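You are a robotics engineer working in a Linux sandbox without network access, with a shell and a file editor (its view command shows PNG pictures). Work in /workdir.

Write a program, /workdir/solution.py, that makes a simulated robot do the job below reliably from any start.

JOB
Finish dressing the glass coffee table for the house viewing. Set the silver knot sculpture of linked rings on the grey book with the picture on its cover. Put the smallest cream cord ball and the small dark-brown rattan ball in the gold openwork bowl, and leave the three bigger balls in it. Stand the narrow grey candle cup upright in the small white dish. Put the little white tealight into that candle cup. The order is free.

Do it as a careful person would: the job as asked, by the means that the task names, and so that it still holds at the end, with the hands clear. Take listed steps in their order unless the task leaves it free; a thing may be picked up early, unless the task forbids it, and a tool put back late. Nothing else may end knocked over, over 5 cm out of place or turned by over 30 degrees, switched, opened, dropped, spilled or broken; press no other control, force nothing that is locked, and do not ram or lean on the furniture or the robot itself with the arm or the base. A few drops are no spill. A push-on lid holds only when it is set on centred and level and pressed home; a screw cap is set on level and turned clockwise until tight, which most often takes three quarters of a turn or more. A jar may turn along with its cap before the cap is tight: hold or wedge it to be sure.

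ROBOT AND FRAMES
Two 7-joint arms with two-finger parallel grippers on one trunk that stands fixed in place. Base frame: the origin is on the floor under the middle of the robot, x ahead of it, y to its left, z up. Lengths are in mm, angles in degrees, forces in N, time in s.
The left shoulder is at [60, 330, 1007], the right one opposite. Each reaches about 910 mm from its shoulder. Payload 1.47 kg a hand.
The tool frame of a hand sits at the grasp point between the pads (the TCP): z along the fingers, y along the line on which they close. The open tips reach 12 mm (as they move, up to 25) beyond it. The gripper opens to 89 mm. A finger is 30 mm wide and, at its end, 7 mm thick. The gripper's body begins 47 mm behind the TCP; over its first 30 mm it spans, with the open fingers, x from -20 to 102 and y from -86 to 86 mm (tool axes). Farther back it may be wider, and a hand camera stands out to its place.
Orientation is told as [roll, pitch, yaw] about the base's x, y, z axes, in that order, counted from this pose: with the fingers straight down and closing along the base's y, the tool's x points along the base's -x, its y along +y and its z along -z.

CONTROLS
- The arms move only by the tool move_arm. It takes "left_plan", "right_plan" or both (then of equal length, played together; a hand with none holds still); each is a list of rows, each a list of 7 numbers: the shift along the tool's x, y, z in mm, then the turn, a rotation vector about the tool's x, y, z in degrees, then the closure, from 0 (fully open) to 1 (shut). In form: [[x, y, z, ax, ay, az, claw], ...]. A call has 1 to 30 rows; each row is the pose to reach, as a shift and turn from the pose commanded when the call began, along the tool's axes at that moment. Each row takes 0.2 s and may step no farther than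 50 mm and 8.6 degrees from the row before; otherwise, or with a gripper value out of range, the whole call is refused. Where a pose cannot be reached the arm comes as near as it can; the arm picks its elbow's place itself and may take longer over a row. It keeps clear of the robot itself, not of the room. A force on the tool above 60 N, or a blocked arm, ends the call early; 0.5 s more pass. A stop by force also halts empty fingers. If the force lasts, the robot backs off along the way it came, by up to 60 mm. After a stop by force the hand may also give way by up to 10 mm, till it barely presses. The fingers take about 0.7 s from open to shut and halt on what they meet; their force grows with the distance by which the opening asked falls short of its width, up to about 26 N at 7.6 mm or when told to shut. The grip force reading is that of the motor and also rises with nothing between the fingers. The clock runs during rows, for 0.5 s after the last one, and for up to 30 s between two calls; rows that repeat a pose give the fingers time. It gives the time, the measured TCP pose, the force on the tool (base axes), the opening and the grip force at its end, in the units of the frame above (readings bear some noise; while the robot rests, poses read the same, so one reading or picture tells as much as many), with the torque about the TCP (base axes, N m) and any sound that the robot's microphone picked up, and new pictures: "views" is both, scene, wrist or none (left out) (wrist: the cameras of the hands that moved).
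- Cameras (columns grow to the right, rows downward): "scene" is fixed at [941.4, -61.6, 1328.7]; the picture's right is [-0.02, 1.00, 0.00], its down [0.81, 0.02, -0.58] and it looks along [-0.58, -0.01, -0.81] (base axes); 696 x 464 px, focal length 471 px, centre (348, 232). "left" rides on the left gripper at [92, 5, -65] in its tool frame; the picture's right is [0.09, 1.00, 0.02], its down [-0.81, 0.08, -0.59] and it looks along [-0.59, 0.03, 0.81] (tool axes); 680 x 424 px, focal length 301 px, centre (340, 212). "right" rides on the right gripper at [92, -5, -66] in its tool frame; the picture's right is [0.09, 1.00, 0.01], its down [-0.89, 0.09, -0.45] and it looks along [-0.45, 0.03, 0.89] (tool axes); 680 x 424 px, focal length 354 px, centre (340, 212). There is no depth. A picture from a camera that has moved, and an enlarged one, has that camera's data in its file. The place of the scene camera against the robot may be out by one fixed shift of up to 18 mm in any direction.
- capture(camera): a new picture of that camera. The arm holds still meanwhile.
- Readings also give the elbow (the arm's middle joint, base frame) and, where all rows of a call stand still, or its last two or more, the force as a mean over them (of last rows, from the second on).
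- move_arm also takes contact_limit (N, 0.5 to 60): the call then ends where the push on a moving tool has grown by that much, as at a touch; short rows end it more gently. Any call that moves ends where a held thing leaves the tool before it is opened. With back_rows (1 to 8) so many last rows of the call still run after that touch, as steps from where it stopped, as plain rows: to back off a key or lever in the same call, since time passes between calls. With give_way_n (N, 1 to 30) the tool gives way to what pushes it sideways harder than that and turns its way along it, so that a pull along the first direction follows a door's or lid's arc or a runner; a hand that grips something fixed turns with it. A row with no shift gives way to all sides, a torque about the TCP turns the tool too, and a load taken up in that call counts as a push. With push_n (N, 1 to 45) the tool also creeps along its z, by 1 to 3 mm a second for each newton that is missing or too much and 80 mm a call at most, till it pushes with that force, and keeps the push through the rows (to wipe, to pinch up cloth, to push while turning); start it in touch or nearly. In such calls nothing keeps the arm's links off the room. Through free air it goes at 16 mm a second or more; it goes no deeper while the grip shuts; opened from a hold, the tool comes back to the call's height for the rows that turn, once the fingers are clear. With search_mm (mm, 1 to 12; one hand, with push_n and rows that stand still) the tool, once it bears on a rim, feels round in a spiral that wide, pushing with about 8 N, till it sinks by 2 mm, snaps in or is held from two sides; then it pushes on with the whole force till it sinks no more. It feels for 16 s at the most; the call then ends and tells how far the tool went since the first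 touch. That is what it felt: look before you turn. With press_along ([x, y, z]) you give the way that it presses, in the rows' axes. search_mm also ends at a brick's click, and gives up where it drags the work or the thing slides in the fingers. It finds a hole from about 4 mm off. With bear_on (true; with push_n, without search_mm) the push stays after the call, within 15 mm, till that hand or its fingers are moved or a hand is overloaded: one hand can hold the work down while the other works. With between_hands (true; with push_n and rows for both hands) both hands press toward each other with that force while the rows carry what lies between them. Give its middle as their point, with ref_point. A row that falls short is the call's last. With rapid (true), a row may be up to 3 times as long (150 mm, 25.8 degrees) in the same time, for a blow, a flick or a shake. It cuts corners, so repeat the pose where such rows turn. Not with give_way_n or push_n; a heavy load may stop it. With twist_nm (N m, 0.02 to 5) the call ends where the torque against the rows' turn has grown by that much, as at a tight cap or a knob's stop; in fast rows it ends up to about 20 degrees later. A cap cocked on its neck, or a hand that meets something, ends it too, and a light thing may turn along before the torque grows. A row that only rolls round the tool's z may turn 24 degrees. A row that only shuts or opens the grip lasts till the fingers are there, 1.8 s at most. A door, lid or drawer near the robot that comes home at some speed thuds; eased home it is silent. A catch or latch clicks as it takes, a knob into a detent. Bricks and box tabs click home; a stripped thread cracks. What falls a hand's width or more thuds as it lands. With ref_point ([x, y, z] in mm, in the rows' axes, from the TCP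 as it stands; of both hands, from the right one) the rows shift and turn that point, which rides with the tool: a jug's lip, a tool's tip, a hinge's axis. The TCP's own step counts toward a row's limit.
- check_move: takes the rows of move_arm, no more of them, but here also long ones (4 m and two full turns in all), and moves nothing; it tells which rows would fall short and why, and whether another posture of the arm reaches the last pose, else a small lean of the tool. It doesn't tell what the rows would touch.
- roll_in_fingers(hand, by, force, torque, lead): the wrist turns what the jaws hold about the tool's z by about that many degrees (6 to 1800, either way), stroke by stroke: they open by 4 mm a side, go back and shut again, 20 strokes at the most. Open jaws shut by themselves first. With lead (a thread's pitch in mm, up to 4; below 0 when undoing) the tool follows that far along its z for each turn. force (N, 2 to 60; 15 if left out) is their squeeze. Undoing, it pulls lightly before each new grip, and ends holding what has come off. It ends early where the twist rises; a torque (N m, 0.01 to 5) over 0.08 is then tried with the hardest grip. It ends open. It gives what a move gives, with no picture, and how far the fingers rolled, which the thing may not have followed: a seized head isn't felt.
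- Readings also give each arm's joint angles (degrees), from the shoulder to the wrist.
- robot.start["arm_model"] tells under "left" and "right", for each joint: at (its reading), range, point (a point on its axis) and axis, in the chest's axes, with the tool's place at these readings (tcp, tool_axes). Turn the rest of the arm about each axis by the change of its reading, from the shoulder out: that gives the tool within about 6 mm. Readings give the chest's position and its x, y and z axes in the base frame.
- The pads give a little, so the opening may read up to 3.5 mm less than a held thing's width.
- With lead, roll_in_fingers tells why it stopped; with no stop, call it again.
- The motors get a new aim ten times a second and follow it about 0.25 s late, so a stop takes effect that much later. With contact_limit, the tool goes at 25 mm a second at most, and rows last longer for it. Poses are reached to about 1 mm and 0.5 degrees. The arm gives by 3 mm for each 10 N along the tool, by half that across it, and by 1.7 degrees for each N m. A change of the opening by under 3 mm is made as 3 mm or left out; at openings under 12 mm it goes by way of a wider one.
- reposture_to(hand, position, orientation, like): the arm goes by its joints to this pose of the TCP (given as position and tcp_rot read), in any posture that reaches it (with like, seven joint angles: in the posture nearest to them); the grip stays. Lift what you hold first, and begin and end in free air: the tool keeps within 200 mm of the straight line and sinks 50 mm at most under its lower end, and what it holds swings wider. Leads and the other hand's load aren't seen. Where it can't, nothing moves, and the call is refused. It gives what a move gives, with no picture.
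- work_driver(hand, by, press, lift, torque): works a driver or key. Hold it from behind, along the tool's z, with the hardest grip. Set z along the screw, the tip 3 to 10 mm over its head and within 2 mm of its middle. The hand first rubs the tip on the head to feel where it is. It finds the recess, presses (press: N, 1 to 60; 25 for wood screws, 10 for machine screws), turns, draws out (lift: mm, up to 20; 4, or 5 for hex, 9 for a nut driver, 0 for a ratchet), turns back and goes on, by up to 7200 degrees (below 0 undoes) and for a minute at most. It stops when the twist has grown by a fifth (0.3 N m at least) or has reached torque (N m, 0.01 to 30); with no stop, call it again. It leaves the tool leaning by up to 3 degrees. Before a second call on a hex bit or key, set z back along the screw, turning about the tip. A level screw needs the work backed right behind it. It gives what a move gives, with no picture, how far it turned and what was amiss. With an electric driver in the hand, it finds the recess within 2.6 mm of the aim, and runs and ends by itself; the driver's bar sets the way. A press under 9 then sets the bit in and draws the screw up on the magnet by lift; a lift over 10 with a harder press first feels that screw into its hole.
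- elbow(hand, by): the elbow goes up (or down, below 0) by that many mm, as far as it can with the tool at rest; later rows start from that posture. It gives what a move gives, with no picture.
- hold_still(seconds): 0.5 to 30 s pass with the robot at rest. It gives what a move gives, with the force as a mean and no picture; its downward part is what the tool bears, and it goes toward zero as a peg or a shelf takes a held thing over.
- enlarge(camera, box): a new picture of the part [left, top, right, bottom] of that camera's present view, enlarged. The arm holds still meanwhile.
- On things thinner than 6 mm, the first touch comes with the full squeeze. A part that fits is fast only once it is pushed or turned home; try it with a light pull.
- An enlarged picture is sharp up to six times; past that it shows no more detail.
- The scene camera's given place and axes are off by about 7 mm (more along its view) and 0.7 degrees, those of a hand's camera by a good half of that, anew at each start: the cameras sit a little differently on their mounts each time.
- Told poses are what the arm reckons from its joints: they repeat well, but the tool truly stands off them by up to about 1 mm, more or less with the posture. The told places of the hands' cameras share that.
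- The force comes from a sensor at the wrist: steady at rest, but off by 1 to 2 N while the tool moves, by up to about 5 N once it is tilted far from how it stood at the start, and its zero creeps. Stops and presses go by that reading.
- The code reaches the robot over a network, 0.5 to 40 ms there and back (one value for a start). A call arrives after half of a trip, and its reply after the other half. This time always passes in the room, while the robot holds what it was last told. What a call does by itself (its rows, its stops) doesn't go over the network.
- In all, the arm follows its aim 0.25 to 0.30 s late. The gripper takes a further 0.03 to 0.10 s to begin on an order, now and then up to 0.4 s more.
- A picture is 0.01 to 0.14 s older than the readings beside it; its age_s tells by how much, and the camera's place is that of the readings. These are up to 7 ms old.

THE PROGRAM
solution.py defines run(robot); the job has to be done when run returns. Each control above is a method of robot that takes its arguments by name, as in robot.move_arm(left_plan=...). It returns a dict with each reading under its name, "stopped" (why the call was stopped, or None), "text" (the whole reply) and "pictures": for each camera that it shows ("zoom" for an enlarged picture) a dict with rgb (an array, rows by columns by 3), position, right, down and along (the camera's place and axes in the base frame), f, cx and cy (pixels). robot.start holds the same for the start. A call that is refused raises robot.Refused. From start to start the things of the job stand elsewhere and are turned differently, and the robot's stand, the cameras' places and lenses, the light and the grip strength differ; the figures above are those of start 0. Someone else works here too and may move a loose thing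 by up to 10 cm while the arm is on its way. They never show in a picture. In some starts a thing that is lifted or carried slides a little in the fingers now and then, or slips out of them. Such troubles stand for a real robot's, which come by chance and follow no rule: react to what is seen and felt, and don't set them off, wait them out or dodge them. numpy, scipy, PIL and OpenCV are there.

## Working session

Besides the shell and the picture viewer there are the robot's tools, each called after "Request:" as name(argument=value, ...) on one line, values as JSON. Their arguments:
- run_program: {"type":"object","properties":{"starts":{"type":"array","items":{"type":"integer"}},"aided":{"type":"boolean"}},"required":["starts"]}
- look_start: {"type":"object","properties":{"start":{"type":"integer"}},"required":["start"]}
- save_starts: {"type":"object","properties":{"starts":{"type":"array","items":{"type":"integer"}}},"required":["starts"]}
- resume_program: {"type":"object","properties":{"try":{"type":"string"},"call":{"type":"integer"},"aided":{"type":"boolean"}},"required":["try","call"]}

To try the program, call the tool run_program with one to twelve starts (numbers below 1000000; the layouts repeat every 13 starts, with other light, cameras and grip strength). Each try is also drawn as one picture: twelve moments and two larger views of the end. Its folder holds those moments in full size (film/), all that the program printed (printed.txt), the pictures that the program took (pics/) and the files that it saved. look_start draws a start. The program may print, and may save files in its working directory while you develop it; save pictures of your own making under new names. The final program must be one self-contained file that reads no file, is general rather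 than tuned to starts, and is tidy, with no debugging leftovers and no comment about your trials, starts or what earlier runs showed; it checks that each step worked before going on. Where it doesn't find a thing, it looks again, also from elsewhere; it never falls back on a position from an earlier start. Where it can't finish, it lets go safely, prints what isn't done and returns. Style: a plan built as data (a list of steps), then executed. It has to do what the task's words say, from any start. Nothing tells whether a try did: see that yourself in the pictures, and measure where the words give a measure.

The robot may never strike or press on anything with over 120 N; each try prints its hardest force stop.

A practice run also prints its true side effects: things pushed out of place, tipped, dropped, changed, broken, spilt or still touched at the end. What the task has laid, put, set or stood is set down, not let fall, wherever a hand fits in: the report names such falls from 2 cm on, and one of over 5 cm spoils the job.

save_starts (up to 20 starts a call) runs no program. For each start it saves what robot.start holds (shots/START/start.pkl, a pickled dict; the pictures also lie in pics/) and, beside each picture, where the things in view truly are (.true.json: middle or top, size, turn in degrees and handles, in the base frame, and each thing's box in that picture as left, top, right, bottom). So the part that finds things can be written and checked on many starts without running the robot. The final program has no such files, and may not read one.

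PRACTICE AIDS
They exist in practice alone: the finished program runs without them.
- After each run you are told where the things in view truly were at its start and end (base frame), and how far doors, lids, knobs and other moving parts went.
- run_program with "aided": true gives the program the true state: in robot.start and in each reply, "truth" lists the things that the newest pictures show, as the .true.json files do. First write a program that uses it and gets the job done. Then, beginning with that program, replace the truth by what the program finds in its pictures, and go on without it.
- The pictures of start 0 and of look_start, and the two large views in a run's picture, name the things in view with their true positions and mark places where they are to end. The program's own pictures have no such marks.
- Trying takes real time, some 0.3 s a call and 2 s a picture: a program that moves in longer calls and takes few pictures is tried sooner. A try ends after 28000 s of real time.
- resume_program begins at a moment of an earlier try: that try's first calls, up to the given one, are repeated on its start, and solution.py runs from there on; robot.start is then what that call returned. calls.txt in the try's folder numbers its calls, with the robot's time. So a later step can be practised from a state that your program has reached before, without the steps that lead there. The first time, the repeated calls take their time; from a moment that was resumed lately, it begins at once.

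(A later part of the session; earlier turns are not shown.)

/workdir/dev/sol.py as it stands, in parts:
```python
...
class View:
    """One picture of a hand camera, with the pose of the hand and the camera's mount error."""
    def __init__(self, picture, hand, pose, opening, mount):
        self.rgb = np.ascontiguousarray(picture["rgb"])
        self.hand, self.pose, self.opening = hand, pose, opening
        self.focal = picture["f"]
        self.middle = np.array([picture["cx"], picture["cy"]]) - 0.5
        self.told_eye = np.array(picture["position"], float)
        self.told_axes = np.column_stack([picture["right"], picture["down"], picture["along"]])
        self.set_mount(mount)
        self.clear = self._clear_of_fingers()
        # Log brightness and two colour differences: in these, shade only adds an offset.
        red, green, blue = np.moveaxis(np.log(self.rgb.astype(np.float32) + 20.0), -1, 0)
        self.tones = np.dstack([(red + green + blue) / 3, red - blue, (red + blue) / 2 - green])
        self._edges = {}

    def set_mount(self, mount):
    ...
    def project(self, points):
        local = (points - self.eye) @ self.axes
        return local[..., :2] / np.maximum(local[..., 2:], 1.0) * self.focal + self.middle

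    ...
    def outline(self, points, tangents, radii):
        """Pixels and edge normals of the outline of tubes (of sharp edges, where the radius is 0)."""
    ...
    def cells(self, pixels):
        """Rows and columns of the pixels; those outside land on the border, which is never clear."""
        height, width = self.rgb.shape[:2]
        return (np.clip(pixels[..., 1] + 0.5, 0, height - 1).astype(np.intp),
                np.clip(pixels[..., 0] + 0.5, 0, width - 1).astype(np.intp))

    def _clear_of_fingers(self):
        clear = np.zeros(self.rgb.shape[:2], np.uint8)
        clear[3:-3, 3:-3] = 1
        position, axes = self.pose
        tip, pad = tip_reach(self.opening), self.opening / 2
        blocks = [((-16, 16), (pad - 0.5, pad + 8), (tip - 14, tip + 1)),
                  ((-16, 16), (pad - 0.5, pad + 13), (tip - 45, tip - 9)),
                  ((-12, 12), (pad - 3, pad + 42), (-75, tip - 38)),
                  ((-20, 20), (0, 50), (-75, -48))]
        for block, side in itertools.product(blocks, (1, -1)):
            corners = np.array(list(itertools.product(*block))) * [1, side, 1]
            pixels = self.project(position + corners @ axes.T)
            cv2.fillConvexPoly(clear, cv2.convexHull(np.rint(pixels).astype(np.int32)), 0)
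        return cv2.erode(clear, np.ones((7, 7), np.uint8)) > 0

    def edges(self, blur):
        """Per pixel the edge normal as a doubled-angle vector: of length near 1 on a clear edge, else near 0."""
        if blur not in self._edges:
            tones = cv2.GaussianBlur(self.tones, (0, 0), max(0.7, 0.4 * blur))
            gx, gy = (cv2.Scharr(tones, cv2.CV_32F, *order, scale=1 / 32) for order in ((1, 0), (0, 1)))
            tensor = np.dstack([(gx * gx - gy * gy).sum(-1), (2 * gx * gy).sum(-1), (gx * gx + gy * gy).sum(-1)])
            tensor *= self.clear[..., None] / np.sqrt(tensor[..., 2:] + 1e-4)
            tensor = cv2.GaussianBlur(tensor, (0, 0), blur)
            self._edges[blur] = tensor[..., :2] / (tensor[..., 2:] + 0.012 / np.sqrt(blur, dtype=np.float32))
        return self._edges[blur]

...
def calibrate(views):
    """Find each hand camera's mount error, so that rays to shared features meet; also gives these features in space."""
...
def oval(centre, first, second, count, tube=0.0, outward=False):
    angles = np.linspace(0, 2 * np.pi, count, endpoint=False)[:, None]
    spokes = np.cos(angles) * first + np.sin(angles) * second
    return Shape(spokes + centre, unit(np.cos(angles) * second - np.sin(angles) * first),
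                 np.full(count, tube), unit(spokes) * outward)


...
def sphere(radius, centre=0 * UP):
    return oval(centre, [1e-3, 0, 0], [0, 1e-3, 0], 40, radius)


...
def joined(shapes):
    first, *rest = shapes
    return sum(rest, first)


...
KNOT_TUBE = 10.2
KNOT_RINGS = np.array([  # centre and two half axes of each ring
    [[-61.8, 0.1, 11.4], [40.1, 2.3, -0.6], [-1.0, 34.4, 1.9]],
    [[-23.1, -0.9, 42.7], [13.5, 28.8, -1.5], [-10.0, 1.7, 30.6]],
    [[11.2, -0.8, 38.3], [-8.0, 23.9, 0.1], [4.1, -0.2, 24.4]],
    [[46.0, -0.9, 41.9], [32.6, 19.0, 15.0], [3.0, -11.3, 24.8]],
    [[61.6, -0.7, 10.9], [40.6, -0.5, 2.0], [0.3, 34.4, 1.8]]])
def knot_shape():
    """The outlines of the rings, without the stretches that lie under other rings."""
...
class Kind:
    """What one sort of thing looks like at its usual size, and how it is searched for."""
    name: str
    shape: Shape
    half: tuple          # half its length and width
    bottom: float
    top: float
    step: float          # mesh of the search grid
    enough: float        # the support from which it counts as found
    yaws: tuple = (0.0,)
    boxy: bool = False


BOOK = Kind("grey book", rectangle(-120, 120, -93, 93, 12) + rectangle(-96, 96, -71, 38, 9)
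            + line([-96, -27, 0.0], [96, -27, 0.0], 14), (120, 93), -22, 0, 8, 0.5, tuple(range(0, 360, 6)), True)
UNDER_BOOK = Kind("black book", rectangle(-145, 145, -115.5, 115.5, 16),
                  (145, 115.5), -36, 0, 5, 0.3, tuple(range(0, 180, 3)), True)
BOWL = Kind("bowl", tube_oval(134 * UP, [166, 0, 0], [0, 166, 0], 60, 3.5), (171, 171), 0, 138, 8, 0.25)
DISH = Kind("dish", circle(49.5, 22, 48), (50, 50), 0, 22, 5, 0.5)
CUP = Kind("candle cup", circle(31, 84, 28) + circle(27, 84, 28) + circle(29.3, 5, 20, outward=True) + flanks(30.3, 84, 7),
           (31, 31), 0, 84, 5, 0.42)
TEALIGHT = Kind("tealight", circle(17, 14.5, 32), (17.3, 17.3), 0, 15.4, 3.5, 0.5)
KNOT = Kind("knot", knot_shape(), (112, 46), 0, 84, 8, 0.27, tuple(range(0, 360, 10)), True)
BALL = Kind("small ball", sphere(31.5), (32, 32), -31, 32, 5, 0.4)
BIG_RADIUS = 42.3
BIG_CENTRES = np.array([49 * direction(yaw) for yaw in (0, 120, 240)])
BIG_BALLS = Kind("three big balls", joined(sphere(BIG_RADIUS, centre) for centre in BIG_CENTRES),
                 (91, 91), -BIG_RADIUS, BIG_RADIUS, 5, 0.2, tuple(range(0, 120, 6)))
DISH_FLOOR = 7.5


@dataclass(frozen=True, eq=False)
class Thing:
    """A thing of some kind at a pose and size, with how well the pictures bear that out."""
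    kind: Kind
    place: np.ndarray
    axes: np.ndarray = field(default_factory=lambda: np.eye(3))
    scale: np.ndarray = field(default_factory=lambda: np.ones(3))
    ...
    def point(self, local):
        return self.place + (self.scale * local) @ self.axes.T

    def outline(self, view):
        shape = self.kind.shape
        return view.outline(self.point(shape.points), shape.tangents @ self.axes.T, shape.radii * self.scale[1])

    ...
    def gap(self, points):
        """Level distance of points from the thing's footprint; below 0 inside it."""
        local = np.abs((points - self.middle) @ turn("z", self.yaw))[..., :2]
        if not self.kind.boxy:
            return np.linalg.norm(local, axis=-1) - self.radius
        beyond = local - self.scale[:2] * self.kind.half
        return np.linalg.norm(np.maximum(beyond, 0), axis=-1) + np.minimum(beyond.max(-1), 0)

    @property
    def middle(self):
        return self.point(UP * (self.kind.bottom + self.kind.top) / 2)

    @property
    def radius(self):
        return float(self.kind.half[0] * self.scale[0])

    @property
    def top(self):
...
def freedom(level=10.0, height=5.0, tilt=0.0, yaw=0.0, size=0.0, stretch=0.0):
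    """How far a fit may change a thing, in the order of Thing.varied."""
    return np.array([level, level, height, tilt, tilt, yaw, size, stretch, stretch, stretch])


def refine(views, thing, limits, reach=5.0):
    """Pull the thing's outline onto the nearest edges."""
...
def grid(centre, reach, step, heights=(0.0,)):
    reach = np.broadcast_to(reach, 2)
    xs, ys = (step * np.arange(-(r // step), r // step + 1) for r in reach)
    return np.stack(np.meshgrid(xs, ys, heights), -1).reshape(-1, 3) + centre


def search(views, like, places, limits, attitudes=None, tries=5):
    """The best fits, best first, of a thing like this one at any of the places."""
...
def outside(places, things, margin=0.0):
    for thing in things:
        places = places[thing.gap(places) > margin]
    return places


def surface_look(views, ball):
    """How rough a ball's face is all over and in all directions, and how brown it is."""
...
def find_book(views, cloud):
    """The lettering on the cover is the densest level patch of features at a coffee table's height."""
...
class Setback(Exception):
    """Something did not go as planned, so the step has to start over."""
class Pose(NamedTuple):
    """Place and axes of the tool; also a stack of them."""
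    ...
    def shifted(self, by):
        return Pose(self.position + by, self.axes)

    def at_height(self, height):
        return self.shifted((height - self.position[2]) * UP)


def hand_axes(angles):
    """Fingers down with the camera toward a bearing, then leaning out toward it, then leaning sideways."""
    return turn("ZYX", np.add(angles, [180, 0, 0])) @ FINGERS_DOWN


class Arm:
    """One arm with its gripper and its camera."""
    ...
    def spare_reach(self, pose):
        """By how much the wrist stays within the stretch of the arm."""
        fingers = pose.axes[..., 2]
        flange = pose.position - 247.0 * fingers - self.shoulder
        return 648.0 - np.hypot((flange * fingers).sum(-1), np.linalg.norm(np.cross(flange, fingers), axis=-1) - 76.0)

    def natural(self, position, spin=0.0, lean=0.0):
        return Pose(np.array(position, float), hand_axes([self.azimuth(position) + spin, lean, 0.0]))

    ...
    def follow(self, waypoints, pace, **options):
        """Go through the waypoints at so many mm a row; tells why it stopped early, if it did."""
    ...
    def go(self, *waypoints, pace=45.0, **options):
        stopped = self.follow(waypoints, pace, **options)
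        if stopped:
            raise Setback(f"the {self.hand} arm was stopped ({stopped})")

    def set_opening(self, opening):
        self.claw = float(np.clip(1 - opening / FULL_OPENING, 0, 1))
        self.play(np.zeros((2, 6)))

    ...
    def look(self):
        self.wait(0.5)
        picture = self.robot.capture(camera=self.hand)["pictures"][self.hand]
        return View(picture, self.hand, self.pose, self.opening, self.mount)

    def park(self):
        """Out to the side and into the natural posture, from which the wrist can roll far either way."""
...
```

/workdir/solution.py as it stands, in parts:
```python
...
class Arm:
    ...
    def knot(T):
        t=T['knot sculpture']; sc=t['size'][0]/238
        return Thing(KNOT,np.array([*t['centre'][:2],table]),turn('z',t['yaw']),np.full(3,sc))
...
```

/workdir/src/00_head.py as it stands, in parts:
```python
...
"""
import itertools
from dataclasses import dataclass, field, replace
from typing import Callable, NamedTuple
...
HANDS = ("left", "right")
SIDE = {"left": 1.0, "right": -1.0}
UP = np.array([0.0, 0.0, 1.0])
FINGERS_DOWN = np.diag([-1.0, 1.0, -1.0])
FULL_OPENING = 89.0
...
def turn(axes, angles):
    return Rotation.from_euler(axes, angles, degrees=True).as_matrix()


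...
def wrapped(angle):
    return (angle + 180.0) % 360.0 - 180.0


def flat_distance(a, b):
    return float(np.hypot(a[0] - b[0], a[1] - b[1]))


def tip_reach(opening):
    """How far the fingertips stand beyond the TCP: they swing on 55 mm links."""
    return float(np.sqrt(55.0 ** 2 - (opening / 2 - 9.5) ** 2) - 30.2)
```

View /workdir/dev/a.png

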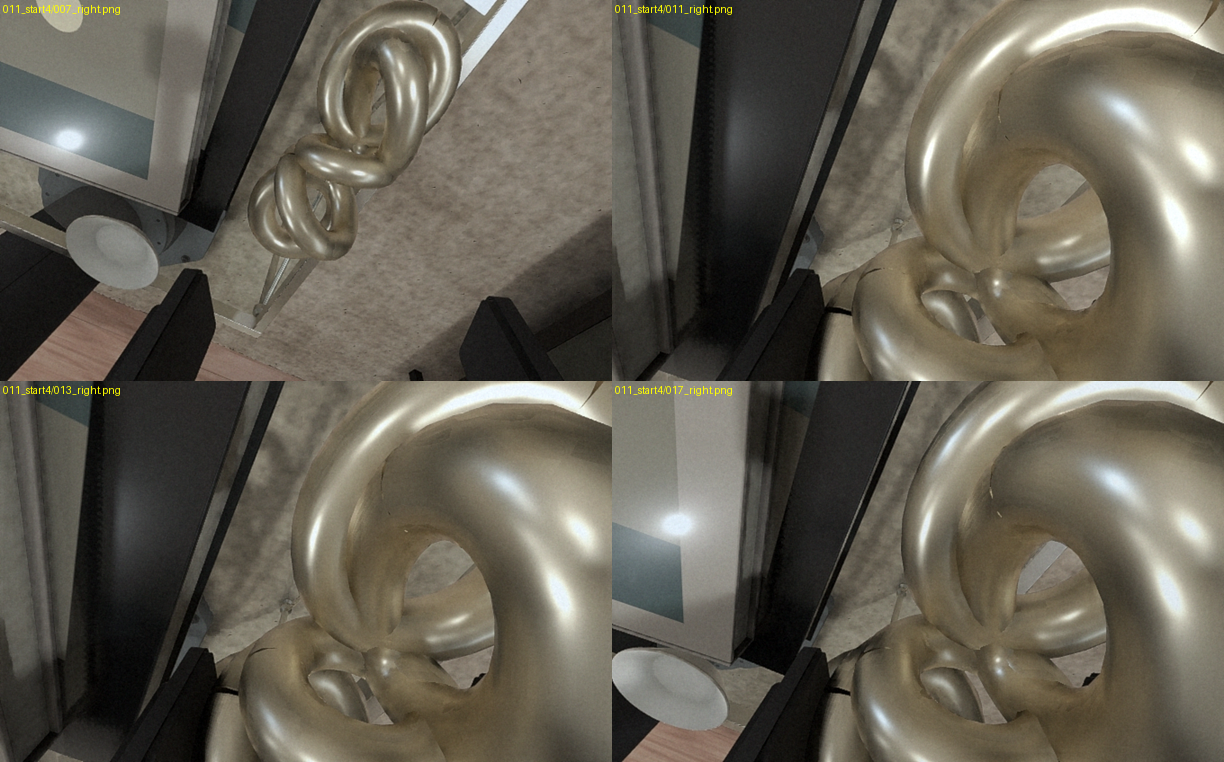

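```bash
cd /workdir && python - <<'E'
p='src/00_head.py'; s=open(p).read()
s=s.replace('import itertools\n','import copy\nimport itertools\n')
s+='''

def mirrored(blocks):
    """The points of each block of x, y and z values, on both sides of the tool."""
    return [np.array(list(itertools.product(*block))) * [1, side, 1] for block in blocks for side in (1, -1)]


def finger_blocks(opening):
    tip, pad = tip_reach(opening), opening / 2
    return mirrored([((-15, 0, 15), (pad, pad + 7), (tip - 12, tip)),
                     ((-15, 0, 15), (pad, pad + 13), (tip - 45, tip - 14)),
                     ((-12, 12), (pad, pad + 42), (-75, tip - 45)),
                     ((-20, 20), (0, 50), (-75, -47))])


def hand_points(opening):
    """Points all over the fingers, the camera and the body of a hand, in the tool's frame."""
    return np.concatenate(finger_blocks(opening) + mirrored([((50, 80, 105), (8, 25), (-47,)),
                                                             ((-60,), (18,), (-85, -120)),
                                                             ((-35, 110), (45,), (-80, -140))]))
'''
open(p,'w').write(s)

p='src/10_view.py'; s=open(p).read()
a=s.index('    def _clear_of_fingers'); b=s.index('    def edges(')
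s=s[:a]+'''    def _cover(self, pixels):
        hull = cv2.convexHull(np.clip(np.rint(pixels), -5000, 5000).astype(np.int32))
        covered = cv2.fillConvexPoly(np.zeros(self.clear.shape, np.uint8), hull, 1)
        self.clear = self.clear & (cv2.dilate(covered, np.ones((13, 13), np.uint8)) == 0)
        self._edges = {}

    def without(self, thing):
        """The same view, blind where the thing is."""
        view = copy.copy(self)
        view._cover(thing.outline(self)[0])
        return view

'''+s[b:]
s=s.replace('''        self.clear = self._clear_of_fingers()
''','''        self.clear = np.pad(np.ones(np.subtract(self.rgb.shape[:2], 12), bool), 6)
        for block in finger_blocks(opening):
            self._cover(self.project(pose[0] + block @ pose[1].T))
''').replace('''(red + blue) / 2 - green])
        self._edges = {}
''','''(red + blue) / 2 - green])
''').replace("self.hand, self.pose, self.opening = hand, pose, opening","self.hand, self.pose = hand, pose")
open(p,'w').write(s)

p='src/20_shape.py'; s=open(p).read()
s=s.replace('''    boxy: bool = False
''','''    boxy: bool = False
    lumps: tuple = ()    # centres and radius of the spheres that make it up; with none it is a plain block
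''')
s=s.replace('''KNOT = Kind("knot", knot_shape(), (112, 46), 0, 84, 8, 0.27, tuple(range(0, 360, 10)), True)
BALL = Kind("small ball", sphere(31.5), (32, 32), -31, 32, 5, 0.4)
''','''KNOT = Kind("knot", knot_shape(), (112, 46), 0, 84, 8, 0.27, tuple(range(0, 360, 10)), True,
            (joined(oval(*ring, 24) for ring in KNOT_RINGS).points, KNOT_TUBE))
RATTAN_BALL = Kind("rattan ball", sphere(31.5), (31.5, 31.5), -31, 31.5, 5, 0.4, lumps=(np.zeros((1, 3)), 31.5))
CORD_BALL = replace(RATTAN_BALL, name="cord ball", enough=0.33)
SMALL_BALLS = (RATTAN_BALL, CORD_BALL)
''')
s=s.replace("5, 0.2, tuple(range(0, 120, 6)))","5, 0.2, tuple(range(0, 120, 6)), lumps=(BIG_CENTRES, BIG_RADIUS))")
s=s.replace('''DISH_FLOOR = 7.5
''','''DISH_FLOOR = 7.5


def bowl_lining(offset):
    """Radii and heights of the surface that runs inside the bowl's wall at the given distance."""
    radii = np.linspace(0, 166, 30)
    slope = np.arctan(250 * radii / 166 ** 2)
    return radii - (offset + 4) * np.sin(slope), 9 + 125 * (radii / 166) ** 2 + (offset + 4) * np.cos(slope)
''')
s=s.replace('''    @property
    def middle(self):''','''    def distance(self, points):
        """Distance of points from the thing and from all that is under it; below 0 inside."""
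        gap, above = self.gap(points), points[..., 2] - self.top
        distance = np.hypot(np.maximum(gap, 0), np.maximum(above, 0)) + np.minimum(np.maximum(gap, above), 0)
        if self.kind is BOWL:
            spoke = gap + self.radius
            wall = self.bottom + self.scale[2] * np.interp(spoke / self.scale[0], *bowl_lining(0))
            return np.where(gap < 0, np.maximum(distance, (points[..., 2] - wall) / np.hypot(1, spoke / 110)), distance)
        if self.kind.lumps:
            centres, radius = self.kind.lumps
            near = distance < 20
            apart = points[near][:, None] - self.point(centres)
            apart[..., 2] = np.maximum(apart[..., 2], 0)
            distance[near] = np.linalg.norm(apart, axis=-1).min(1) - radius * self.scale[0]
        return distance

    def carried(self, start, end):
        """Where the thing is once the hand that holds it has gone from one pose to another."""
        rotation = end.axes @ start.axes.T
        return replace(self, place=end.position + rotation @ (self.place - start.position), axes=rotation @ self.axes)

    @property
    def middle(self):''')
open(p,'w').write(s)
E
cat > src/50_room.py <<'E'


# ---------------------------------------------------------------- what stands where

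SURVEYED = (BOOK, UNDER_BOOK, BOWL, BIG_BALLS, DISH, CUP, KNOT, TEALIGHT, RATTAN_BALL, CORD_BALL)
CARRIED = (CUP, KNOT, TEALIGHT, RATTAN_BALL, CORD_BALL)
AREA_MIDDLE, AREA_REACH = np.array([500.0, 0.0, 0.0]), (340, 620)


class Room:
    """The table's height and the things on it, as last seen."""

    def __init__(self):
        self.table = None
        self.things = {}
        self.footholds = []

    def __getitem__(self, kind):
        if kind not in self.things:
            raise Setback(f"the {kind.name} is not to be seen")
        return self.things[kind]

    def note(self, thing):
        self.things[thing.kind] = thing

    def others(self, kind):
        return [thing for thing in self.things.values() if thing.kind is not kind]

    def resting(self, thing, places):
        """Those of the places outside the bowl where the thing could be, each at the height that it would have there."""
        ground, free = np.full(len(places), self.table), np.ones(len(places), bool)
        for other in self.others(thing.kind):
            gap = other.gap(places)
            if other.kind in (BOOK, UNDER_BOOK):
                ground[gap < 0] = np.maximum(ground[gap < 0], other.top)
            elif other.kind is DISH:
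                ground[gap < -10] = other.bottom + DISH_FLOOR
            elif other.kind is BOWL:
                free &= gap > -60
            elif other.kind.half[1] > 0.95 * thing.kind.half[1]:
                free &= gap > 5
        return np.column_stack([places[:, :2], ground + thing.place[2] - thing.bottom])[free]

    def nesting(self, ball, places):
        """Those of the places inside the bowl, each at the height at which a ball let down there meets the bowl or a ball."""
        bowl = self[BOWL]
        places = places[bowl.gap(places) < -45]
        spokes = (bowl.gap(places) + bowl.radius) / bowl.scale[0]
        heights = bowl.bottom + bowl.scale[2] * np.interp(spokes, *bowl_lining(ball.radius / bowl.scale[0]))
        for other in self.others(ball.kind):
            if other.kind.lumps:
                centres, radius = other.kind.lumps
                for centre in other.point(centres):
                    rise = (radius * other.scale[0] + ball.radius) ** 2 - ((places - centre)[:, :2] ** 2).sum(1)
                    heights[rise > 0] = np.maximum(heights[rise > 0], centre[2] + np.sqrt(rise[rise > 0]))
        return np.column_stack([places[:, :2], heights])[heights < bowl.top]

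    def best_fit(self, like, views, places):
        """The thing at the likeliest of the places, or None. Its height and size take several views to tell."""
        kind, deep = like.kind, len(views) > 2
        limits = freedom(height=5 * deep, size=5 * deep, yaw=8 * (len(kind.yaws) > 1), tilt=3 * (deep and kind is BOWL))
        fits = [fit for fit in search(views, like, places, limits) if fit.score >= kind.enough]
        if kind in SMALL_BALLS:
            looks = {fit: surface_look(views, fit) for fit in fits}
            fits = [fit for fit in fits if looks[fit][0] > 0.008]
            fits.sort(key=lambda fit: -fit.score - (kind is RATTAN_BALL) * looks[fit][1])
        return fits[0] if fits else None

    def find_near(self, like, views, reach):
        places = grid(like.place, reach, like.kind.step)
        if like.kind in SMALL_BALLS and lies_in_bowl(like, self[BOWL]):
            places = self.nesting(like, places)
        elif like.kind in CARRIED:
            places = self.resting(like, places)
        return self.best_fit(like, views, places)

    def find_anywhere(self, kind, views, cloud):
        if kind is BOOK:
            return find_book(views, cloud)
        if kind is UNDER_BOOK:
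            book = self[BOOK]
            size = book.scale[:2].mean()
            return self.find_near(Thing(kind, book.place + BOOK.bottom * size * UP, scale=np.full(3, size)), views, 60)
        if kind is BIG_BALLS:
            bowl = self[BOWL]
            return self.find_near(Thing(kind, bowl.point(73 * UP), scale=bowl.scale), views, 30)
        like = Thing(kind, AREA_MIDDLE + (self.table - kind.bottom) * UP)
        places = grid(like.place, AREA_REACH, kind.step)
        found = self.best_fit(like, views, self.resting(like, places))
        if found is None and kind in SMALL_BALLS:
            return self.best_fit(like, views, self.nesting(like, places))
        return found

    def take_stock(self, views, cloud):
        """Find everything anew in views of the whole table."""
        for kind in SURVEYED:
            known = self.things.pop(kind, None)
            found = (known and self.find_near(known, views, 15)) or self.find_anywhere(kind, views, cloud)
            if found:
                self.note(found)
            if self.table is None:
                self.table = self[BOOK].top + (BOOK.bottom + UNDER_BOOK.bottom) * self[BOOK].scale[:2].mean()
        standing = [thing for thing in self.things.values() if abs(thing.bottom - self.table) < 12]
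        self.table = float(np.median([self.table] + [thing.bottom for thing in standing]))
        self.footholds += [thing.place[:2] for thing in standing]

    def way_stations(self, thing):
        """Free places, nearest first, on the grey book or between places where things have stood on the glass."""
        places = self.resting(thing, grid(thing.place, 400, 20))
        glass = cv2.convexHull(np.float32(self.footholds))
        on_glass = np.array([cv2.pointPolygonTest(glass, place[:2].tolist(), False) > 0 for place in places])
        on_book = self[BOOK].gap(places) < -thing.radius - 25
        others = self.others(thing.kind)
        places = np.concatenate([
            outside(places[on_glass], others, thing.radius + 15),
            outside(places[on_book], [other for other in others if other.top > self[BOOK].top], thing.radius + 15)])
        return places[np.argsort(np.linalg.norm(places - thing.place, axis=1))]

    def skyline(self, start, end, width):
        """The height of the tallest thing beside the straight way between two places."""
        way = np.linspace(start, end, 30)
        return max([self.table] + [thing.top for thing in self.things.values() if thing.gap(way).min() < width])


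def lies_in_bowl(ball, bowl):
    return bowl.gap(ball.place) < -40 and ball.bottom > bowl.bottom + 10


def stands_in_dish(cup, dish):
    return flat_distance(cup.place, dish.place) < 7 and cup.tilt < 6


def lies_in_cup(tealight, cup):
    return flat_distance(tealight.middle, cup.place) < 12


def sits_on_book(knot, book):
    return book.gap(knot.point(KNOT_RINGS[:, 0])).max() < -25
E
cat > src/60_plan.py <<'E'


# ---------------------------------------------------------------- choosing grips and ways to set things down

BEARINGS = range(0, 360, 10)
ANY_WAY_UP = hand_axes(list(itertools.product(BEARINGS, range(-20, 31, 10), range(-20, 21, 10))))


class Hold(NamedTuple):
    """A way to hold a thing: the hand's pose or poses that give it, and how much against it there is."""
    pose: Pose
    width: float
    cost: float = 0.0
    firm: bool = True

    @property
    def opening(self):
        return min(self.width + 22, FULL_OPENING)


class Goal(NamedTuple):
    """Places at which a thing may be set down, each with a cost, and the yaws that it may have there."""
    places: np.ndarray
    costs: np.ndarray = np.zeros(1)
    yaws: tuple = tuple(BEARINGS)


def ball_holds(ball):
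    """In the middle of the pads, else nearer their tips; the tips alone serve only to fetch it nearer."""
    for beyond, cost in ((5, 0), (9, 1), (13, 4), (18, 10), (22, 20), (26, 40)):
        yield Hold(Pose(ball.place - beyond * ANY_WAY_UP[..., 2], ANY_WAY_UP), 2 * ball.radius, cost, beyond < 15)


def cup_holds(cup):
    for lean in range(-10, 36, 5):
        axes = cup.axes @ hand_axes([(bearing, lean, 0) for bearing in BEARINGS])
        for beyond, cost in ((0, 0), (10, 4)):
            yield Hold(Pose(cup.point(60 * UP) - beyond * axes[..., 2], axes), 2 * cup.radius, cost)


def tealight_holds(tealight):
    """By its upper part, so that it hangs into the cup's mouth, which is too narrow for the fingers."""
    width = 2 * tealight.radius
    for lean in range(-10, 36, 5):
        axes = tealight.axes @ hand_axes([(bearing, lean, 0) for bearing in BEARINGS])
        tips = tealight.point(max(6.0, 2.5 + 15 * abs(np.sin(np.radians(lean)))) * UP)
        yield Hold(Pose(tips - tip_reach(width) * axes[..., 2], axes), width)


def knot_holds(knot):
    """Across the middle rings, right over its centre of weight."""
    for lean in (0, 10):
        for bearing in (15, 195):
            axes = knot.axes @ hand_axes([(bearing, lean, 0)])
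            yield Hold(Pose(knot.point(np.array([[4.5, 1.5, 46.0]])), axes), 79 * knot.scale[0])


def among_the_balls(room, ball):
    """The low places of the bowl, where the ball has no way to fall."""
    places = room.nesting(ball, grid(room[BOWL].place, 130, 4))
    places = places[np.argsort(places[:, 2])[:40]]
    return Goal(places, (places[:, 2] - places[0, 2]) / 2)


def middle_of_dish(room, cup):
    return Goal(room[DISH].point(DISH_FLOOR * UP)[None])


def mouth_of_cup(room, tealight):
    heights = np.arange(-8.0, 8.0)
    return Goal(room[CUP].point(CUP.top * UP) + heights[:, None] * UP, 3 * (heights - heights[0]))


def middle_of_book(room, knot):
    book = room[BOOK]
    return Goal(book.place[None], yaws=tuple(book.yaw + half + off for half in (0, 180) for off in range(-30, 31, 10)))


def handiest(arm, poses, costs, opening, obstacles, table):
    """Cost and pose of the best of the hand's poses; the cost is infinite if none is within reach and clear."""
    spare, spin = arm.spare_reach(poses), np.abs(arm.spin(poses))
    lean = np.degrees(np.arccos(np.clip(-poses.axes[:, 2, 2], -1, 1)))
    costs = costs + (lean / 18) ** 2 + (spin / 70) ** 2 + np.maximum(15 - spare, 0) / 6
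    rows = np.flatnonzero((spare > 1) & (spin < 130))
    best = np.inf, None
    for part in np.array_split(rows[np.argsort(costs[rows])], len(rows) // 300 + 1):
        if not len(part) or costs[part[0]] >= best[0]:
            break
        points = poses.position[part, None] + hand_points(opening) @ poses.axes[part].transpose(0, 2, 1)
        play = np.min([thing.distance(points).min(1) for thing in obstacles if thing.gap(poses.position[part]).min() < 180]
                      + [np.full(len(part), 12.0)], axis=0)
        total = np.where((play > 2) & (points[..., 2].min(1) > table + 1), costs[part] + (12 - play) ** 2 / 20, np.inf)
        if total.min() < best[0]:
            row = part[total.argmin()]
            best = total.min(), Pose(poses.position[row], poses.axes[row])
    return best


def best_set_down(arm, room, thing, hold, goal):
    """Cost and pose of the hand in which it best lets go of the thing at the goal."""
    if thing.kind in SMALL_BALLS:
        axes = ANY_WAY_UP
    else:
        axes = turn("z", np.array(goal.yaws)[:, None]) @ thing.axes.T @ hold.pose.axes
    offsets = axes @ ((thing.place - hold.pose.position) @ hold.pose.axes)
    poses = Pose((goal.places[:, None] - offsets).reshape(-1, 3), np.tile(axes, (len(goal.places), 1, 1)))
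    opening = min(hold.width + 8, FULL_OPENING)
    return handiest(arm, poses, np.repeat(goal.costs, len(axes)), opening, room.others(thing.kind), room.table)


def possible_holds(arm, room, thing, holds):
    for hold in holds(thing):
        cost, pose = handiest(arm, hold.pose, hold.cost, hold.opening, room.others(thing.kind), room.table)
        if pose:
            yield hold._replace(pose=pose, cost=cost)


def best_move(arms, room, thing, holds, goal, firm=True):
    """The arm and the hold with which the thing is best brought to the goal in one go, or None."""
    options = [(arm, hold) for arm in arms for hold in possible_holds(arm, room, thing, holds) if hold.firm or not firm]
    least, best = np.inf, None
    for arm, hold in sorted(options, key=lambda option: option[1].cost):
        if hold.cost < least:
            cost = hold.cost + best_set_down(arm, room, thing, hold, goal)[0]
            if cost < least:
                least, best = cost, (arm, hold)
    return best
E
cat > src/70_job.py <<'E'


# ---------------------------------------------------------------- the plan

class Step(NamedTuple):
    text: str
    thing: Kind
    target: Kind
    holds: Callable      # the ways to hold the thing
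    goal: Callable       # where to let go of it
    done: Callable       # whether thing and target are as asked
    sinks: bool = False  # it goes out of sight in the target


PLAN = [
    Step("put the rattan ball in the bowl", RATTAN_BALL, BOWL, ball_holds, among_the_balls, lies_in_bowl),
    Step("put the small cord ball in the bowl", CORD_BALL, BOWL, ball_holds, among_the_balls, lies_in_bowl),
    Step("stand the candle cup in the dish", CUP, DISH, cup_holds, middle_of_dish, stands_in_dish),
    Step("put the tealight into the candle cup", TEALIGHT, CUP, tealight_holds, mouth_of_cup, lies_in_cup, sinks=True),
    Step("set the knot on the grey book", KNOT, BOOK, knot_holds, middle_of_book, sits_on_book),
]

SURVEY = [  # x, y, z, spin and lean of the left hand; the right one mirrors them
    (400, 330, 700, 0, 25), (620, 330, 700, 0, 25), (600, 160, 680, 70, 5), (620, 0, 690, 20, 25),
    (480, -80, 700, -50, 0), (400, 60, 680, 30, 25), (420, 190, 700, 100, 0)]
ATTEMPTS = 6


# ---------------------------------------------------------------- carrying it out

class Job:
    def __init__(self, robot):
        self.robot = robot
        self.arms = [Arm(robot, hand) for hand in HANDS]
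        self.room = Room()

    @property
    def travel_height(self):
        return self.room.table + 205

    def rise(self, arm):
        if self.room.table and arm.pose.position[2] < self.travel_height - 3:
            arm.go(arm.pose.at_height(self.travel_height), pace=25)

    def make_way(self, arm):
        for other in self.arms:
            self.rise(other)
            if other is not arm:
                other.park()

    def survey(self):
        views = []
        for arm in self.arms:
            self.make_way(arm)
            arm.park()
            side = SIDE[arm.hand]
            for x, y, z, spin, lean in SURVEY:
                arm.go(arm.natural([x, side * y, z], side * spin, lean))
                views.append(arm.look())
        mounts, cloud = calibrate(views)
        for arm in self.arms:
            arm.mount = mounts[arm.hand]
        self.room.take_stock(views, cloud)

    def look_around(self, place):
        arm = min(self.arms, key=lambda arm: flat_distance(arm.shoulder, place))
        self.make_way(arm)
        views = []
        for spin, lean in ((-65, 5), (0, 28), (65, 5)):
            pose = arm.natural(place, spin, lean)
            arm.go(pose.shifted(pose.axes @ [50, 0, -200]).at_height(max(self.travel_height, place[2] + 180)))
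            views.append(arm.look())
        return views

    def look_for(self, kind):
        """Look closely where the thing was last, and failing that all over the table."""
        known = self.room.things.get(kind)
        found = known and self.room.find_near(known, self.look_around(known.place), 150)
        if found:
            self.room.note(found)
        else:
            self.survey()

    def confirm(self, kind, view):
        """Correct the thing's place by the view; False unless it is still about where it was."""
        known = self.room[kind]
        found = self.room.find_near(known, [view], 15)
        rival = self.room.find_near(known, [view], 110)
        if not found or flat_distance(found.place, known.place) > 12 or (rival and rival.score > found.score + 0.1):
            return False
        self.room.note(found)
        return True

    def choose(self, step):
        """The arm, the hold and the way station, if it takes one, for the next move of the step's thing."""
        room, thing = self.room, self.room[step.thing]
        goal = step.goal(room, thing)
        move = best_move(self.arms, room, thing, step.holds, goal)
        if move:
            return *move, None
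        for place in room.way_stations(thing):
            station = Goal(place[None])
            if best_move(self.arms, room, replace(thing, place=place), step.holds, goal):
                move = best_move(self.arms, room, thing, step.holds, station, firm=False)
                if move and flat_distance(place, thing.place) > 35:
                    return *move, station
        raise Setback(f"neither arm can bring the {thing.kind.name} there")

    def pick_up(self, arm, kind, hold):
        planned = self.room[kind]
        self.make_way(arm)
        arm.set_opening(hold.opening)
        grip = hold.pose
        for height in (self.travel_height, planned.top + 45):
            arm.go(grip.at_height(height))
            if not self.confirm(kind, arm.look()):
                raise Setback(f"the {kind.name} is not where it was")
            thing = self.room[kind]
            rotation = turn("z", (thing.yaw - planned.yaw) * kind.boxy)
            grip = Pose(thing.place + rotation @ (hold.pose.position - planned.place), rotation @ hold.pose.axes)
        arm.go(grip.at_height(planned.top + 35))
        arm.go(grip, pace=5, contact_limit=5)
        arm.set_opening(0)
        if abs(arm.opening - hold.width) > 7:
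            raise Setback(f"the fingers did not close on the {kind.name}")
        thing = refine([arm.look()], thing, freedom(level=3, height=0, yaw=2 * kind.boxy), 4)
        del self.room.things[kind]
        return thing, hold._replace(pose=arm.pose)

    def outlook(self, view, pose, target):
        """The pose near this one from which most of the target shows in the clear part of the view."""
        def merit(shift):
            shown = target.carried(pose.shifted(shift), view.pose)
            return view.clear[view.cells(shown.outline(view)[0])].mean() - np.linalg.norm(shift) / 500
        return pose.shifted(max(grid(0 * UP, 90, 30), key=merit))

    def transfer(self, step):
        room = self.room
        arm, hold, station = self.choose(step)
        thing, hold = self.pick_up(arm, step.thing, hold)
        try:
            _, rest = best_set_down(arm, room, thing, hold, station or step.goal(room, thing))
            hang = max(hold.pose.position[2] - thing.bottom, 35)
            height = room.skyline(thing.place, rest.position, 200) + hang + 25
            arm.go(arm.pose.at_height(height), pace=25)
            view = arm.look().without(thing.carried(hold.pose, arm.pose))
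            arm.go(self.outlook(view, rest.at_height(height), room[step.target]), pace=30)
            view = arm.look()
            thing = thing.carried(hold.pose, arm.pose)
            hold = hold._replace(pose=arm.pose)
            if not station and not self.confirm(step.target, view.without(thing)):
                print("target not confirmed")
            _, rest = best_set_down(arm, room, thing, hold, station or step.goal(room, thing))
            arm.go(rest.at_height(height), rest.shifted(25 * UP), pace=25)
            if not arm.follow([rest.shifted(4 * UP)], 3, contact_limit=3):
                arm.follow([rest.shifted((0 if step.sinks and not station else -10) * UP)], 0.7, contact_limit=2.5)
        finally:
            room.note(thing.carried(hold.pose, arm.pose))
        arm.set_opening(hold.width + (28 if step.sinks else 9))
        self.rise(arm)
        views = self.look_around(room[step.thing].place)
        found = room.find_near(room[step.thing], views, 60)
        if found:
            room.note(found)
        elif not step.sinks:
            raise Setback(f"the {step.thing.name} did not stay where it was put")

    def is_done(self, step):
        things = self.room.things
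        return step.thing in things and step.target in things and step.done(things[step.thing], things[step.target])

    def carry_out(self, step):
        for _ in range(ATTEMPTS):
            if self.is_done(step):
                return
            try:
                self.transfer(step)
            except Setback as setback:
                print(f"{step.text}: {setback}")
                for arm in self.arms:
                    arm.set_opening(max(arm.opening + 10, 60))
                self.look_for(step.thing)


def run(robot):
    job = Job(robot)
    job.survey()
    for step in PLAN:
        job.carry_out(step)
    job.make_way(None)
    for step in PLAN:
        if not job.is_done(step):
            print(f"not done: {step.text}")
E
cat > dev/wrap.py <<'E'


# ================= development wrapper (not part of the final program)
import time as _time, pickle as _pickle, traceback as _tb
np.set_printoptions(precision=1, suppress=True, linewidth=200)
_NAMES={'grey book':'grey design book','black book':'black photo book','bowl':'openwork bowl','dish':'trinket dish','candle cup':'narrow candle cup','knot':'knot sculpture','tealight':'tealight','rattan ball':'small rattan ball','cord ball':'small cotton cord ball'}
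_S=dict(n=0,t=0,truth={},log=None,views=[])
def _log(*a):
    if _S['log'] is None: _S['log']=open('log.txt','w')
    print('%3d %5.1f'%(_S['n'],_S['t']),*a,file=_S['log'],flush=True)
def _err(th):
    if th is None: return 'None'
    t=_S['truth'].get(_NAMES.get(th.kind.name)); s='%s %s s%.2f k%.3f'%(th.kind.name,th.place,th.score,th.scale[0])
    if th.tilt>0.5: s+=' tilt%.0f'%th.tilt
    if t:
        c=np.array(t.get('centre',t.get('top'))); s+=' ERR %s'%(th.middle-c)
        if th.kind.boxy: s+=' yaw %.0f'%wrapped(th.yaw-t['yaw'])
        if t.get('tilt') and th.kind not in SMALL_BALLS: s+=' truetilt %s'%t['tilt']
    return s
class _Spy:
    def __init__(s,r): s._r=r; s.start=r.start; s.Refused=r.Refused; s._note(r.start)
    def _note(s,r):
        for x in r.get('truth') or []:
            if 'centre' not in x and x['name'] in _S['truth']: continue
            old=_S['truth'].get(x['name'])
            if old and 'centre' in old and 'centre' in x and x['name']!='medium cotton cord ball' and x['name']!=_S.get('held'):
                d=np.subtract(x['centre'],old['centre'])
                if np.linalg.norm(d)>2.5: _log('      TRUTH moved',x['name'],d,'->',x['centre'],x.get('tilt'))
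            _S['truth'][x['name']]=x
    def __getattr__(s,name):
        f=getattr(s._r,name)
        def call(**k):
            try: r=f(**k)
            except s.Refused as e: _log('REFUSED',name,str(e)[:200]); raise
            _S['n']+=1; _S['t']=r.get('t',_S['t']); s._note(r)
            if r.get('stopped'): _log('  stop:',r['stopped'][:110],*[(r[h+'_position'],r[h+'_contact_force']) for h in HANDS if h+'_plan' in k])
            for key in r:
                if 'reach' in key or 'sound' in key or 'heard' in key: _log('  !!',key,str(r[key])[-200:])
            return r
        return call
def _after(cls,name,fn,before=None):
    f=getattr(cls,name)
    def g(self,*a,**k):
        t0=_time.process_time()
        if before: before(self,*a)
        r=f(self,*a,**k); fn(self,r,_time.process_time()-t0,*a); return r
    setattr(cls,name,g)
def _ang(arm,p): return '%s spin%.0f lean%s spare%.0f'%(p.position,arm.spin(p),Rotation.from_matrix(p.axes@FINGERS_DOWN).as_euler('ZYX',degrees=True)[1:].round(),arm.spare_reach(p))
_after(Room,'best_fit',lambda s,r,dt,like,views,places:_log('    fit',like.kind.name if r is None else '',len(views),'v',len(places),'p %.1fs'%dt,_err(r)))
_after(Room,'take_stock',lambda s,r,dt,*a:_log('stock %.1fs table %.1f'%(dt,s.table),_S['truth'].get('openwork bowl',{}).get('foot_top_z'),_err(s.things.get(BOOK))))
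_after(Job,'choose',lambda s,r,dt,step:_log('CHOOSE %.1fs'%dt,step.thing.name,r[0].hand,_ang(r[0],r[1].pose),'cost %.1f'%r[1].cost,r[2] and r[2].places))
def _picked(s,r,dt,arm,kind,hold):
    _S['held']=_NAMES[kind.name]; _log('  picked w',arm.opening,'/%.1f'%hold.width,_err(r[0] if r else arm.load))
_after(Job,'pick_up',_picked)
def _opening(arm,o):
    if o>0 and arm.claw==1:
        t=_S['truth'].get(_S.get('held'),{}); _log('  RELEASE',_ang(arm,arm.pose),'w',arm.opening,t.get('centre'),t.get('tilt')); _S['held']=None
_after(Arm,'set_opening',lambda *a:None,_opening)
_vinit=View.__init__
def _vi(self,picture,hand,pose,opening,mount):
    _vinit(self,picture,hand,pose,opening,mount); self.n=_S['n']
    _S['views'].append(dict(n=_S['n'],picture={k:v for k,v in picture.items() if k!='rgb'},hand=hand,pose=tuple(pose),opening=opening,mount=mount,truth=dict(_S['truth']),held=_S.get('held')))
View.__init__=_vi
_print=print
def print(*a,**k):
    if 'file' not in k: _log('PRINT',*a)
    _print(*a,**k)
_run=run
def run(robot):
    try: _run(_Spy(robot))
    except Exception: _log(_tb.format_exc()); raise
    finally:
        _pickle.dump(_S['views'],open('views.pkl','wb'))
        _log('END cpu %.0f'%_time.process_time())
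E
cat > dev/build.sh <<'E'
cd /workdir; cat src/*.py > dev/sol.py; cat dev/sol.py dev/wrap.py > solution.py; python -c "import solution"
E
sh dev/build.sh
```

```text
(no output)
```

Request:
run_program(starts=[52,53], aided=true)

```text
start 52: the program ran to its end; ended at 959 s after 653 calls; force stops 0; side effects: knot on the floor; ball was dropped, not set down; small cotton cord ball was let fall 20 cm into its place; picture: runs/012_start52/film.png
truly, at the start (base frame, mm): knot sculpture middle [464.0, 248.0, 427.0], turned 180.0 degrees; grey design book middle [465.0, 34.0, 431.0], turned -91.0 degrees; small cotton cord ball middle [272.0, -61.0, 415.0], turned 100.0 degrees; small rattan ball middle [667.0, -152.0, 414.0], turned 90.0 degrees; narrow candle cup middle [280.0, 156.0, 426.0], turned -166.0 degrees; trinket dish top [684.0, 161.0, 391.0], turned -170.0 degrees; tealight middle [313.0, 49.0, 391.0], turned -97.0 degrees; votive top [280.0, 156.0, 387.0], turned -166.0 degrees; medium cotton cord ball middle [540.0, -285.0, 460.0], turned -162.0 degrees; medium cotton cord ball middle [452.0, -287.0, 459.0], turned -154.0 degrees; openwork bowl middle [497.0, -310.0, 454.0], turned -156.0 degrees; medium twine ball middle [498.0, -359.0, 458.0], turned -159.0 degrees; grey design book cover middle [466.0, 34.0, 441.0], turned to -0.0 degrees (shut 0.0, open 175.0); black photo book cover middle [476.0, 26.0, 419.0], turned to -0.0 degrees (shut 0.0, open 175.0)
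truly, at the end (base frame, mm): knot sculpture middle [398.0, 523.0, 42.0], turned 101.0 degrees; grey design book middle [465.0, 33.0, 431.0], turned -91.0 degrees; small cotton cord ball middle [425.0, -352.0, 472.0], turned 38.0 degrees; small rattan ball middle [495.0, -223.0, 474.0], turned 176.0 degrees; narrow candle cup middle [683.0, 162.0, 434.0], turned -146.0 degrees; trinket dish top [684.0, 161.0, 391.0], turned -170.0 degrees; votive top [683.0, 162.0, 395.0], turned -146.0 degrees; medium twine ball middle [498.0, -357.0, 458.0], turned -161.0 degrees; medium cotton cord ball middle [453.0, -283.0, 458.0], turned -157.0 degrees; openwork bowl middle [497.0, -308.0, 454.0], turned -157.0 degrees; medium cotton cord ball middle [541.0, -284.0, 460.0], turned -161.0 degrees
truly, parts that move: grey design book cover turns from 0 (shut) to 175 (open) degrees: -0 at the start, -0 to -0 on the way, -0 at the end; black photo book cover turns from 0 (shut) to 175 (open) degrees: -0 at the start, -0 to -0 on the way, -0 at the end
put the small cord ball in the bowl: the fingers did not close on the cord ball
put the small cord ball in the bowl: the cord ball is not to be seen
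put the small cord ball in the bowl: the cord ball is not to be seen
put the small cord ball in the bowl: the cord ball is not to be seen
put the small cord ball in the bowl: the cord ball is not to be seen
put the small cord ball in the bowl: the cord ball is not to be seen
set the knot on the grey book: the left arm was stopped (stopped in row 3 (left hand): the held thing left the tool; the commanded pose is now the measured one)
set the knot on the grey book: the left arm was stopped (stopped in row 3 (left hand): the held thing left the tool; the commanded pose is now the measured one)
set the knot on the grey book: the left arm was stopped (stopped in row 4 (left hand): the held thing left the tool; the commanded pose is now the measured one)
set the knot on the grey book: the left arm was stopped (stopped in row 3 (left hand): the held thing left the tool; the commanded pose is now the measured one)
set the knot on the grey book: the left arm was stopped (stopped in row 4 (left hand): the held thing left the tool; the commanded pose is now the measured one)
set the knot on the grey book: the knot is not to be seen
not done: put the small cord ball in the bowl
not done: put the tealight into the candle cup
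not done: set the knot on the grey book

start 53: the program ran to its end; ended at 696 s after 471 calls; force stops 0; side effects: ball on the floor; picture: runs/012_start53/film.png
truly, at the start (base frame, mm): knot sculpture middle [453.0, -276.0, 430.0], turned -4.0 degrees; grey design book middle [450.0, -72.0, 435.0], turned -91.0 degrees; small cotton cord ball middle [668.0, 160.0, 419.0], turned 0.0 degrees; small rattan ball middle [274.0, 2.0, 418.0], turned -87.0 degrees; narrow candle cup middle [623.0, -176.0, 430.0], turned 69.0 degrees; trinket dish top [260.0, -128.0, 395.0], turned -94.0 degrees; tealight middle [667.0, -34.0, 396.0], turned 32.0 degrees; votive top [623.0, -176.0, 392.0], turned 69.0 degrees; grey design book cover middle [452.0, -72.0, 444.0], turned to -0.0 degrees (shut 0.0, open 175.0); medium cotton cord ball middle [456.0, 246.0, 463.0], turned 73.0 degrees; medium cotton cord ball middle [504.0, 318.0, 462.0], turned 81.0 degrees; black photo book cover middle [453.0, -60.0, 423.0], turned to -0.0 degrees (shut 0.0, open 175.0); openwork bowl middle [461.0, 295.0, 458.0], turned 79.0 degrees; black photo book middle [454.0, -61.0, 406.0], turned 82.0 degrees; medium twine ball middle [420.0, 321.0, 462.0], turned 75.0 degrees; trinket dish middle [260.0, -128.0, 399.0], turned -94.0 degrees
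truly, at the end (base frame, mm): knot sculpture middle [450.0, -73.0, 488.0], turned 59.0 degrees; grey design book middle [450.0, -72.0, 435.0], turned -91.0 degrees; small cotton cord ball middle [158.0, 779.0, 46.0], turned 12.0 degrees; openwork bowl top [462.0, 294.0, 417.0], turned 79.0 degrees; small rattan ball middle [531.0, 248.0, 475.0], turned -79.0 degrees; narrow candle cup middle [260.0, -128.0, 438.0], turned 99.0 degrees; trinket dish top [260.0, -128.0, 395.0], turned -94.0 degrees; tealight middle [250.0, -123.0, 417.0], turned 59.0 degrees; votive top [260.0, -128.0, 399.0], turned 99.0 degrees; medium twine ball middle [421.0, 320.0, 462.0], turned 75.0 degrees; medium cotton cord ball middle [505.0, 317.0, 462.0], turned 81.0 degrees; openwork bowl middle [462.0, 294.0, 458.0], turned 79.0 degrees; medium cotton cord ball middle [457.0, 245.0, 463.0], turned 73.0 degrees
truly, parts that move: grey design book cover turns from 0 (shut) to 175 (open) degrees: -0 at the start, -0 to -0 on the way, -0 at the end; black photo book cover turns from 0 (shut) to 175 (open) degrees: -0 at the start, -0 to -0 on the way, -0 at the end
put the small cord ball in the bowl: the fingers did not close on the cord ball
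put the small cord ball in the bowl: the cord ball is not to be seen
put the small cord ball in the bowl: the cord ball is not to be seen
put the small cord ball in the bowl: the cord ball is not to be seen
put the small cord ball in the bowl: the cord ball is not to be seen
put the small cord ball in the bowl: the cord ball is not to be seen
not done: put the small cord ball in the bowl
```

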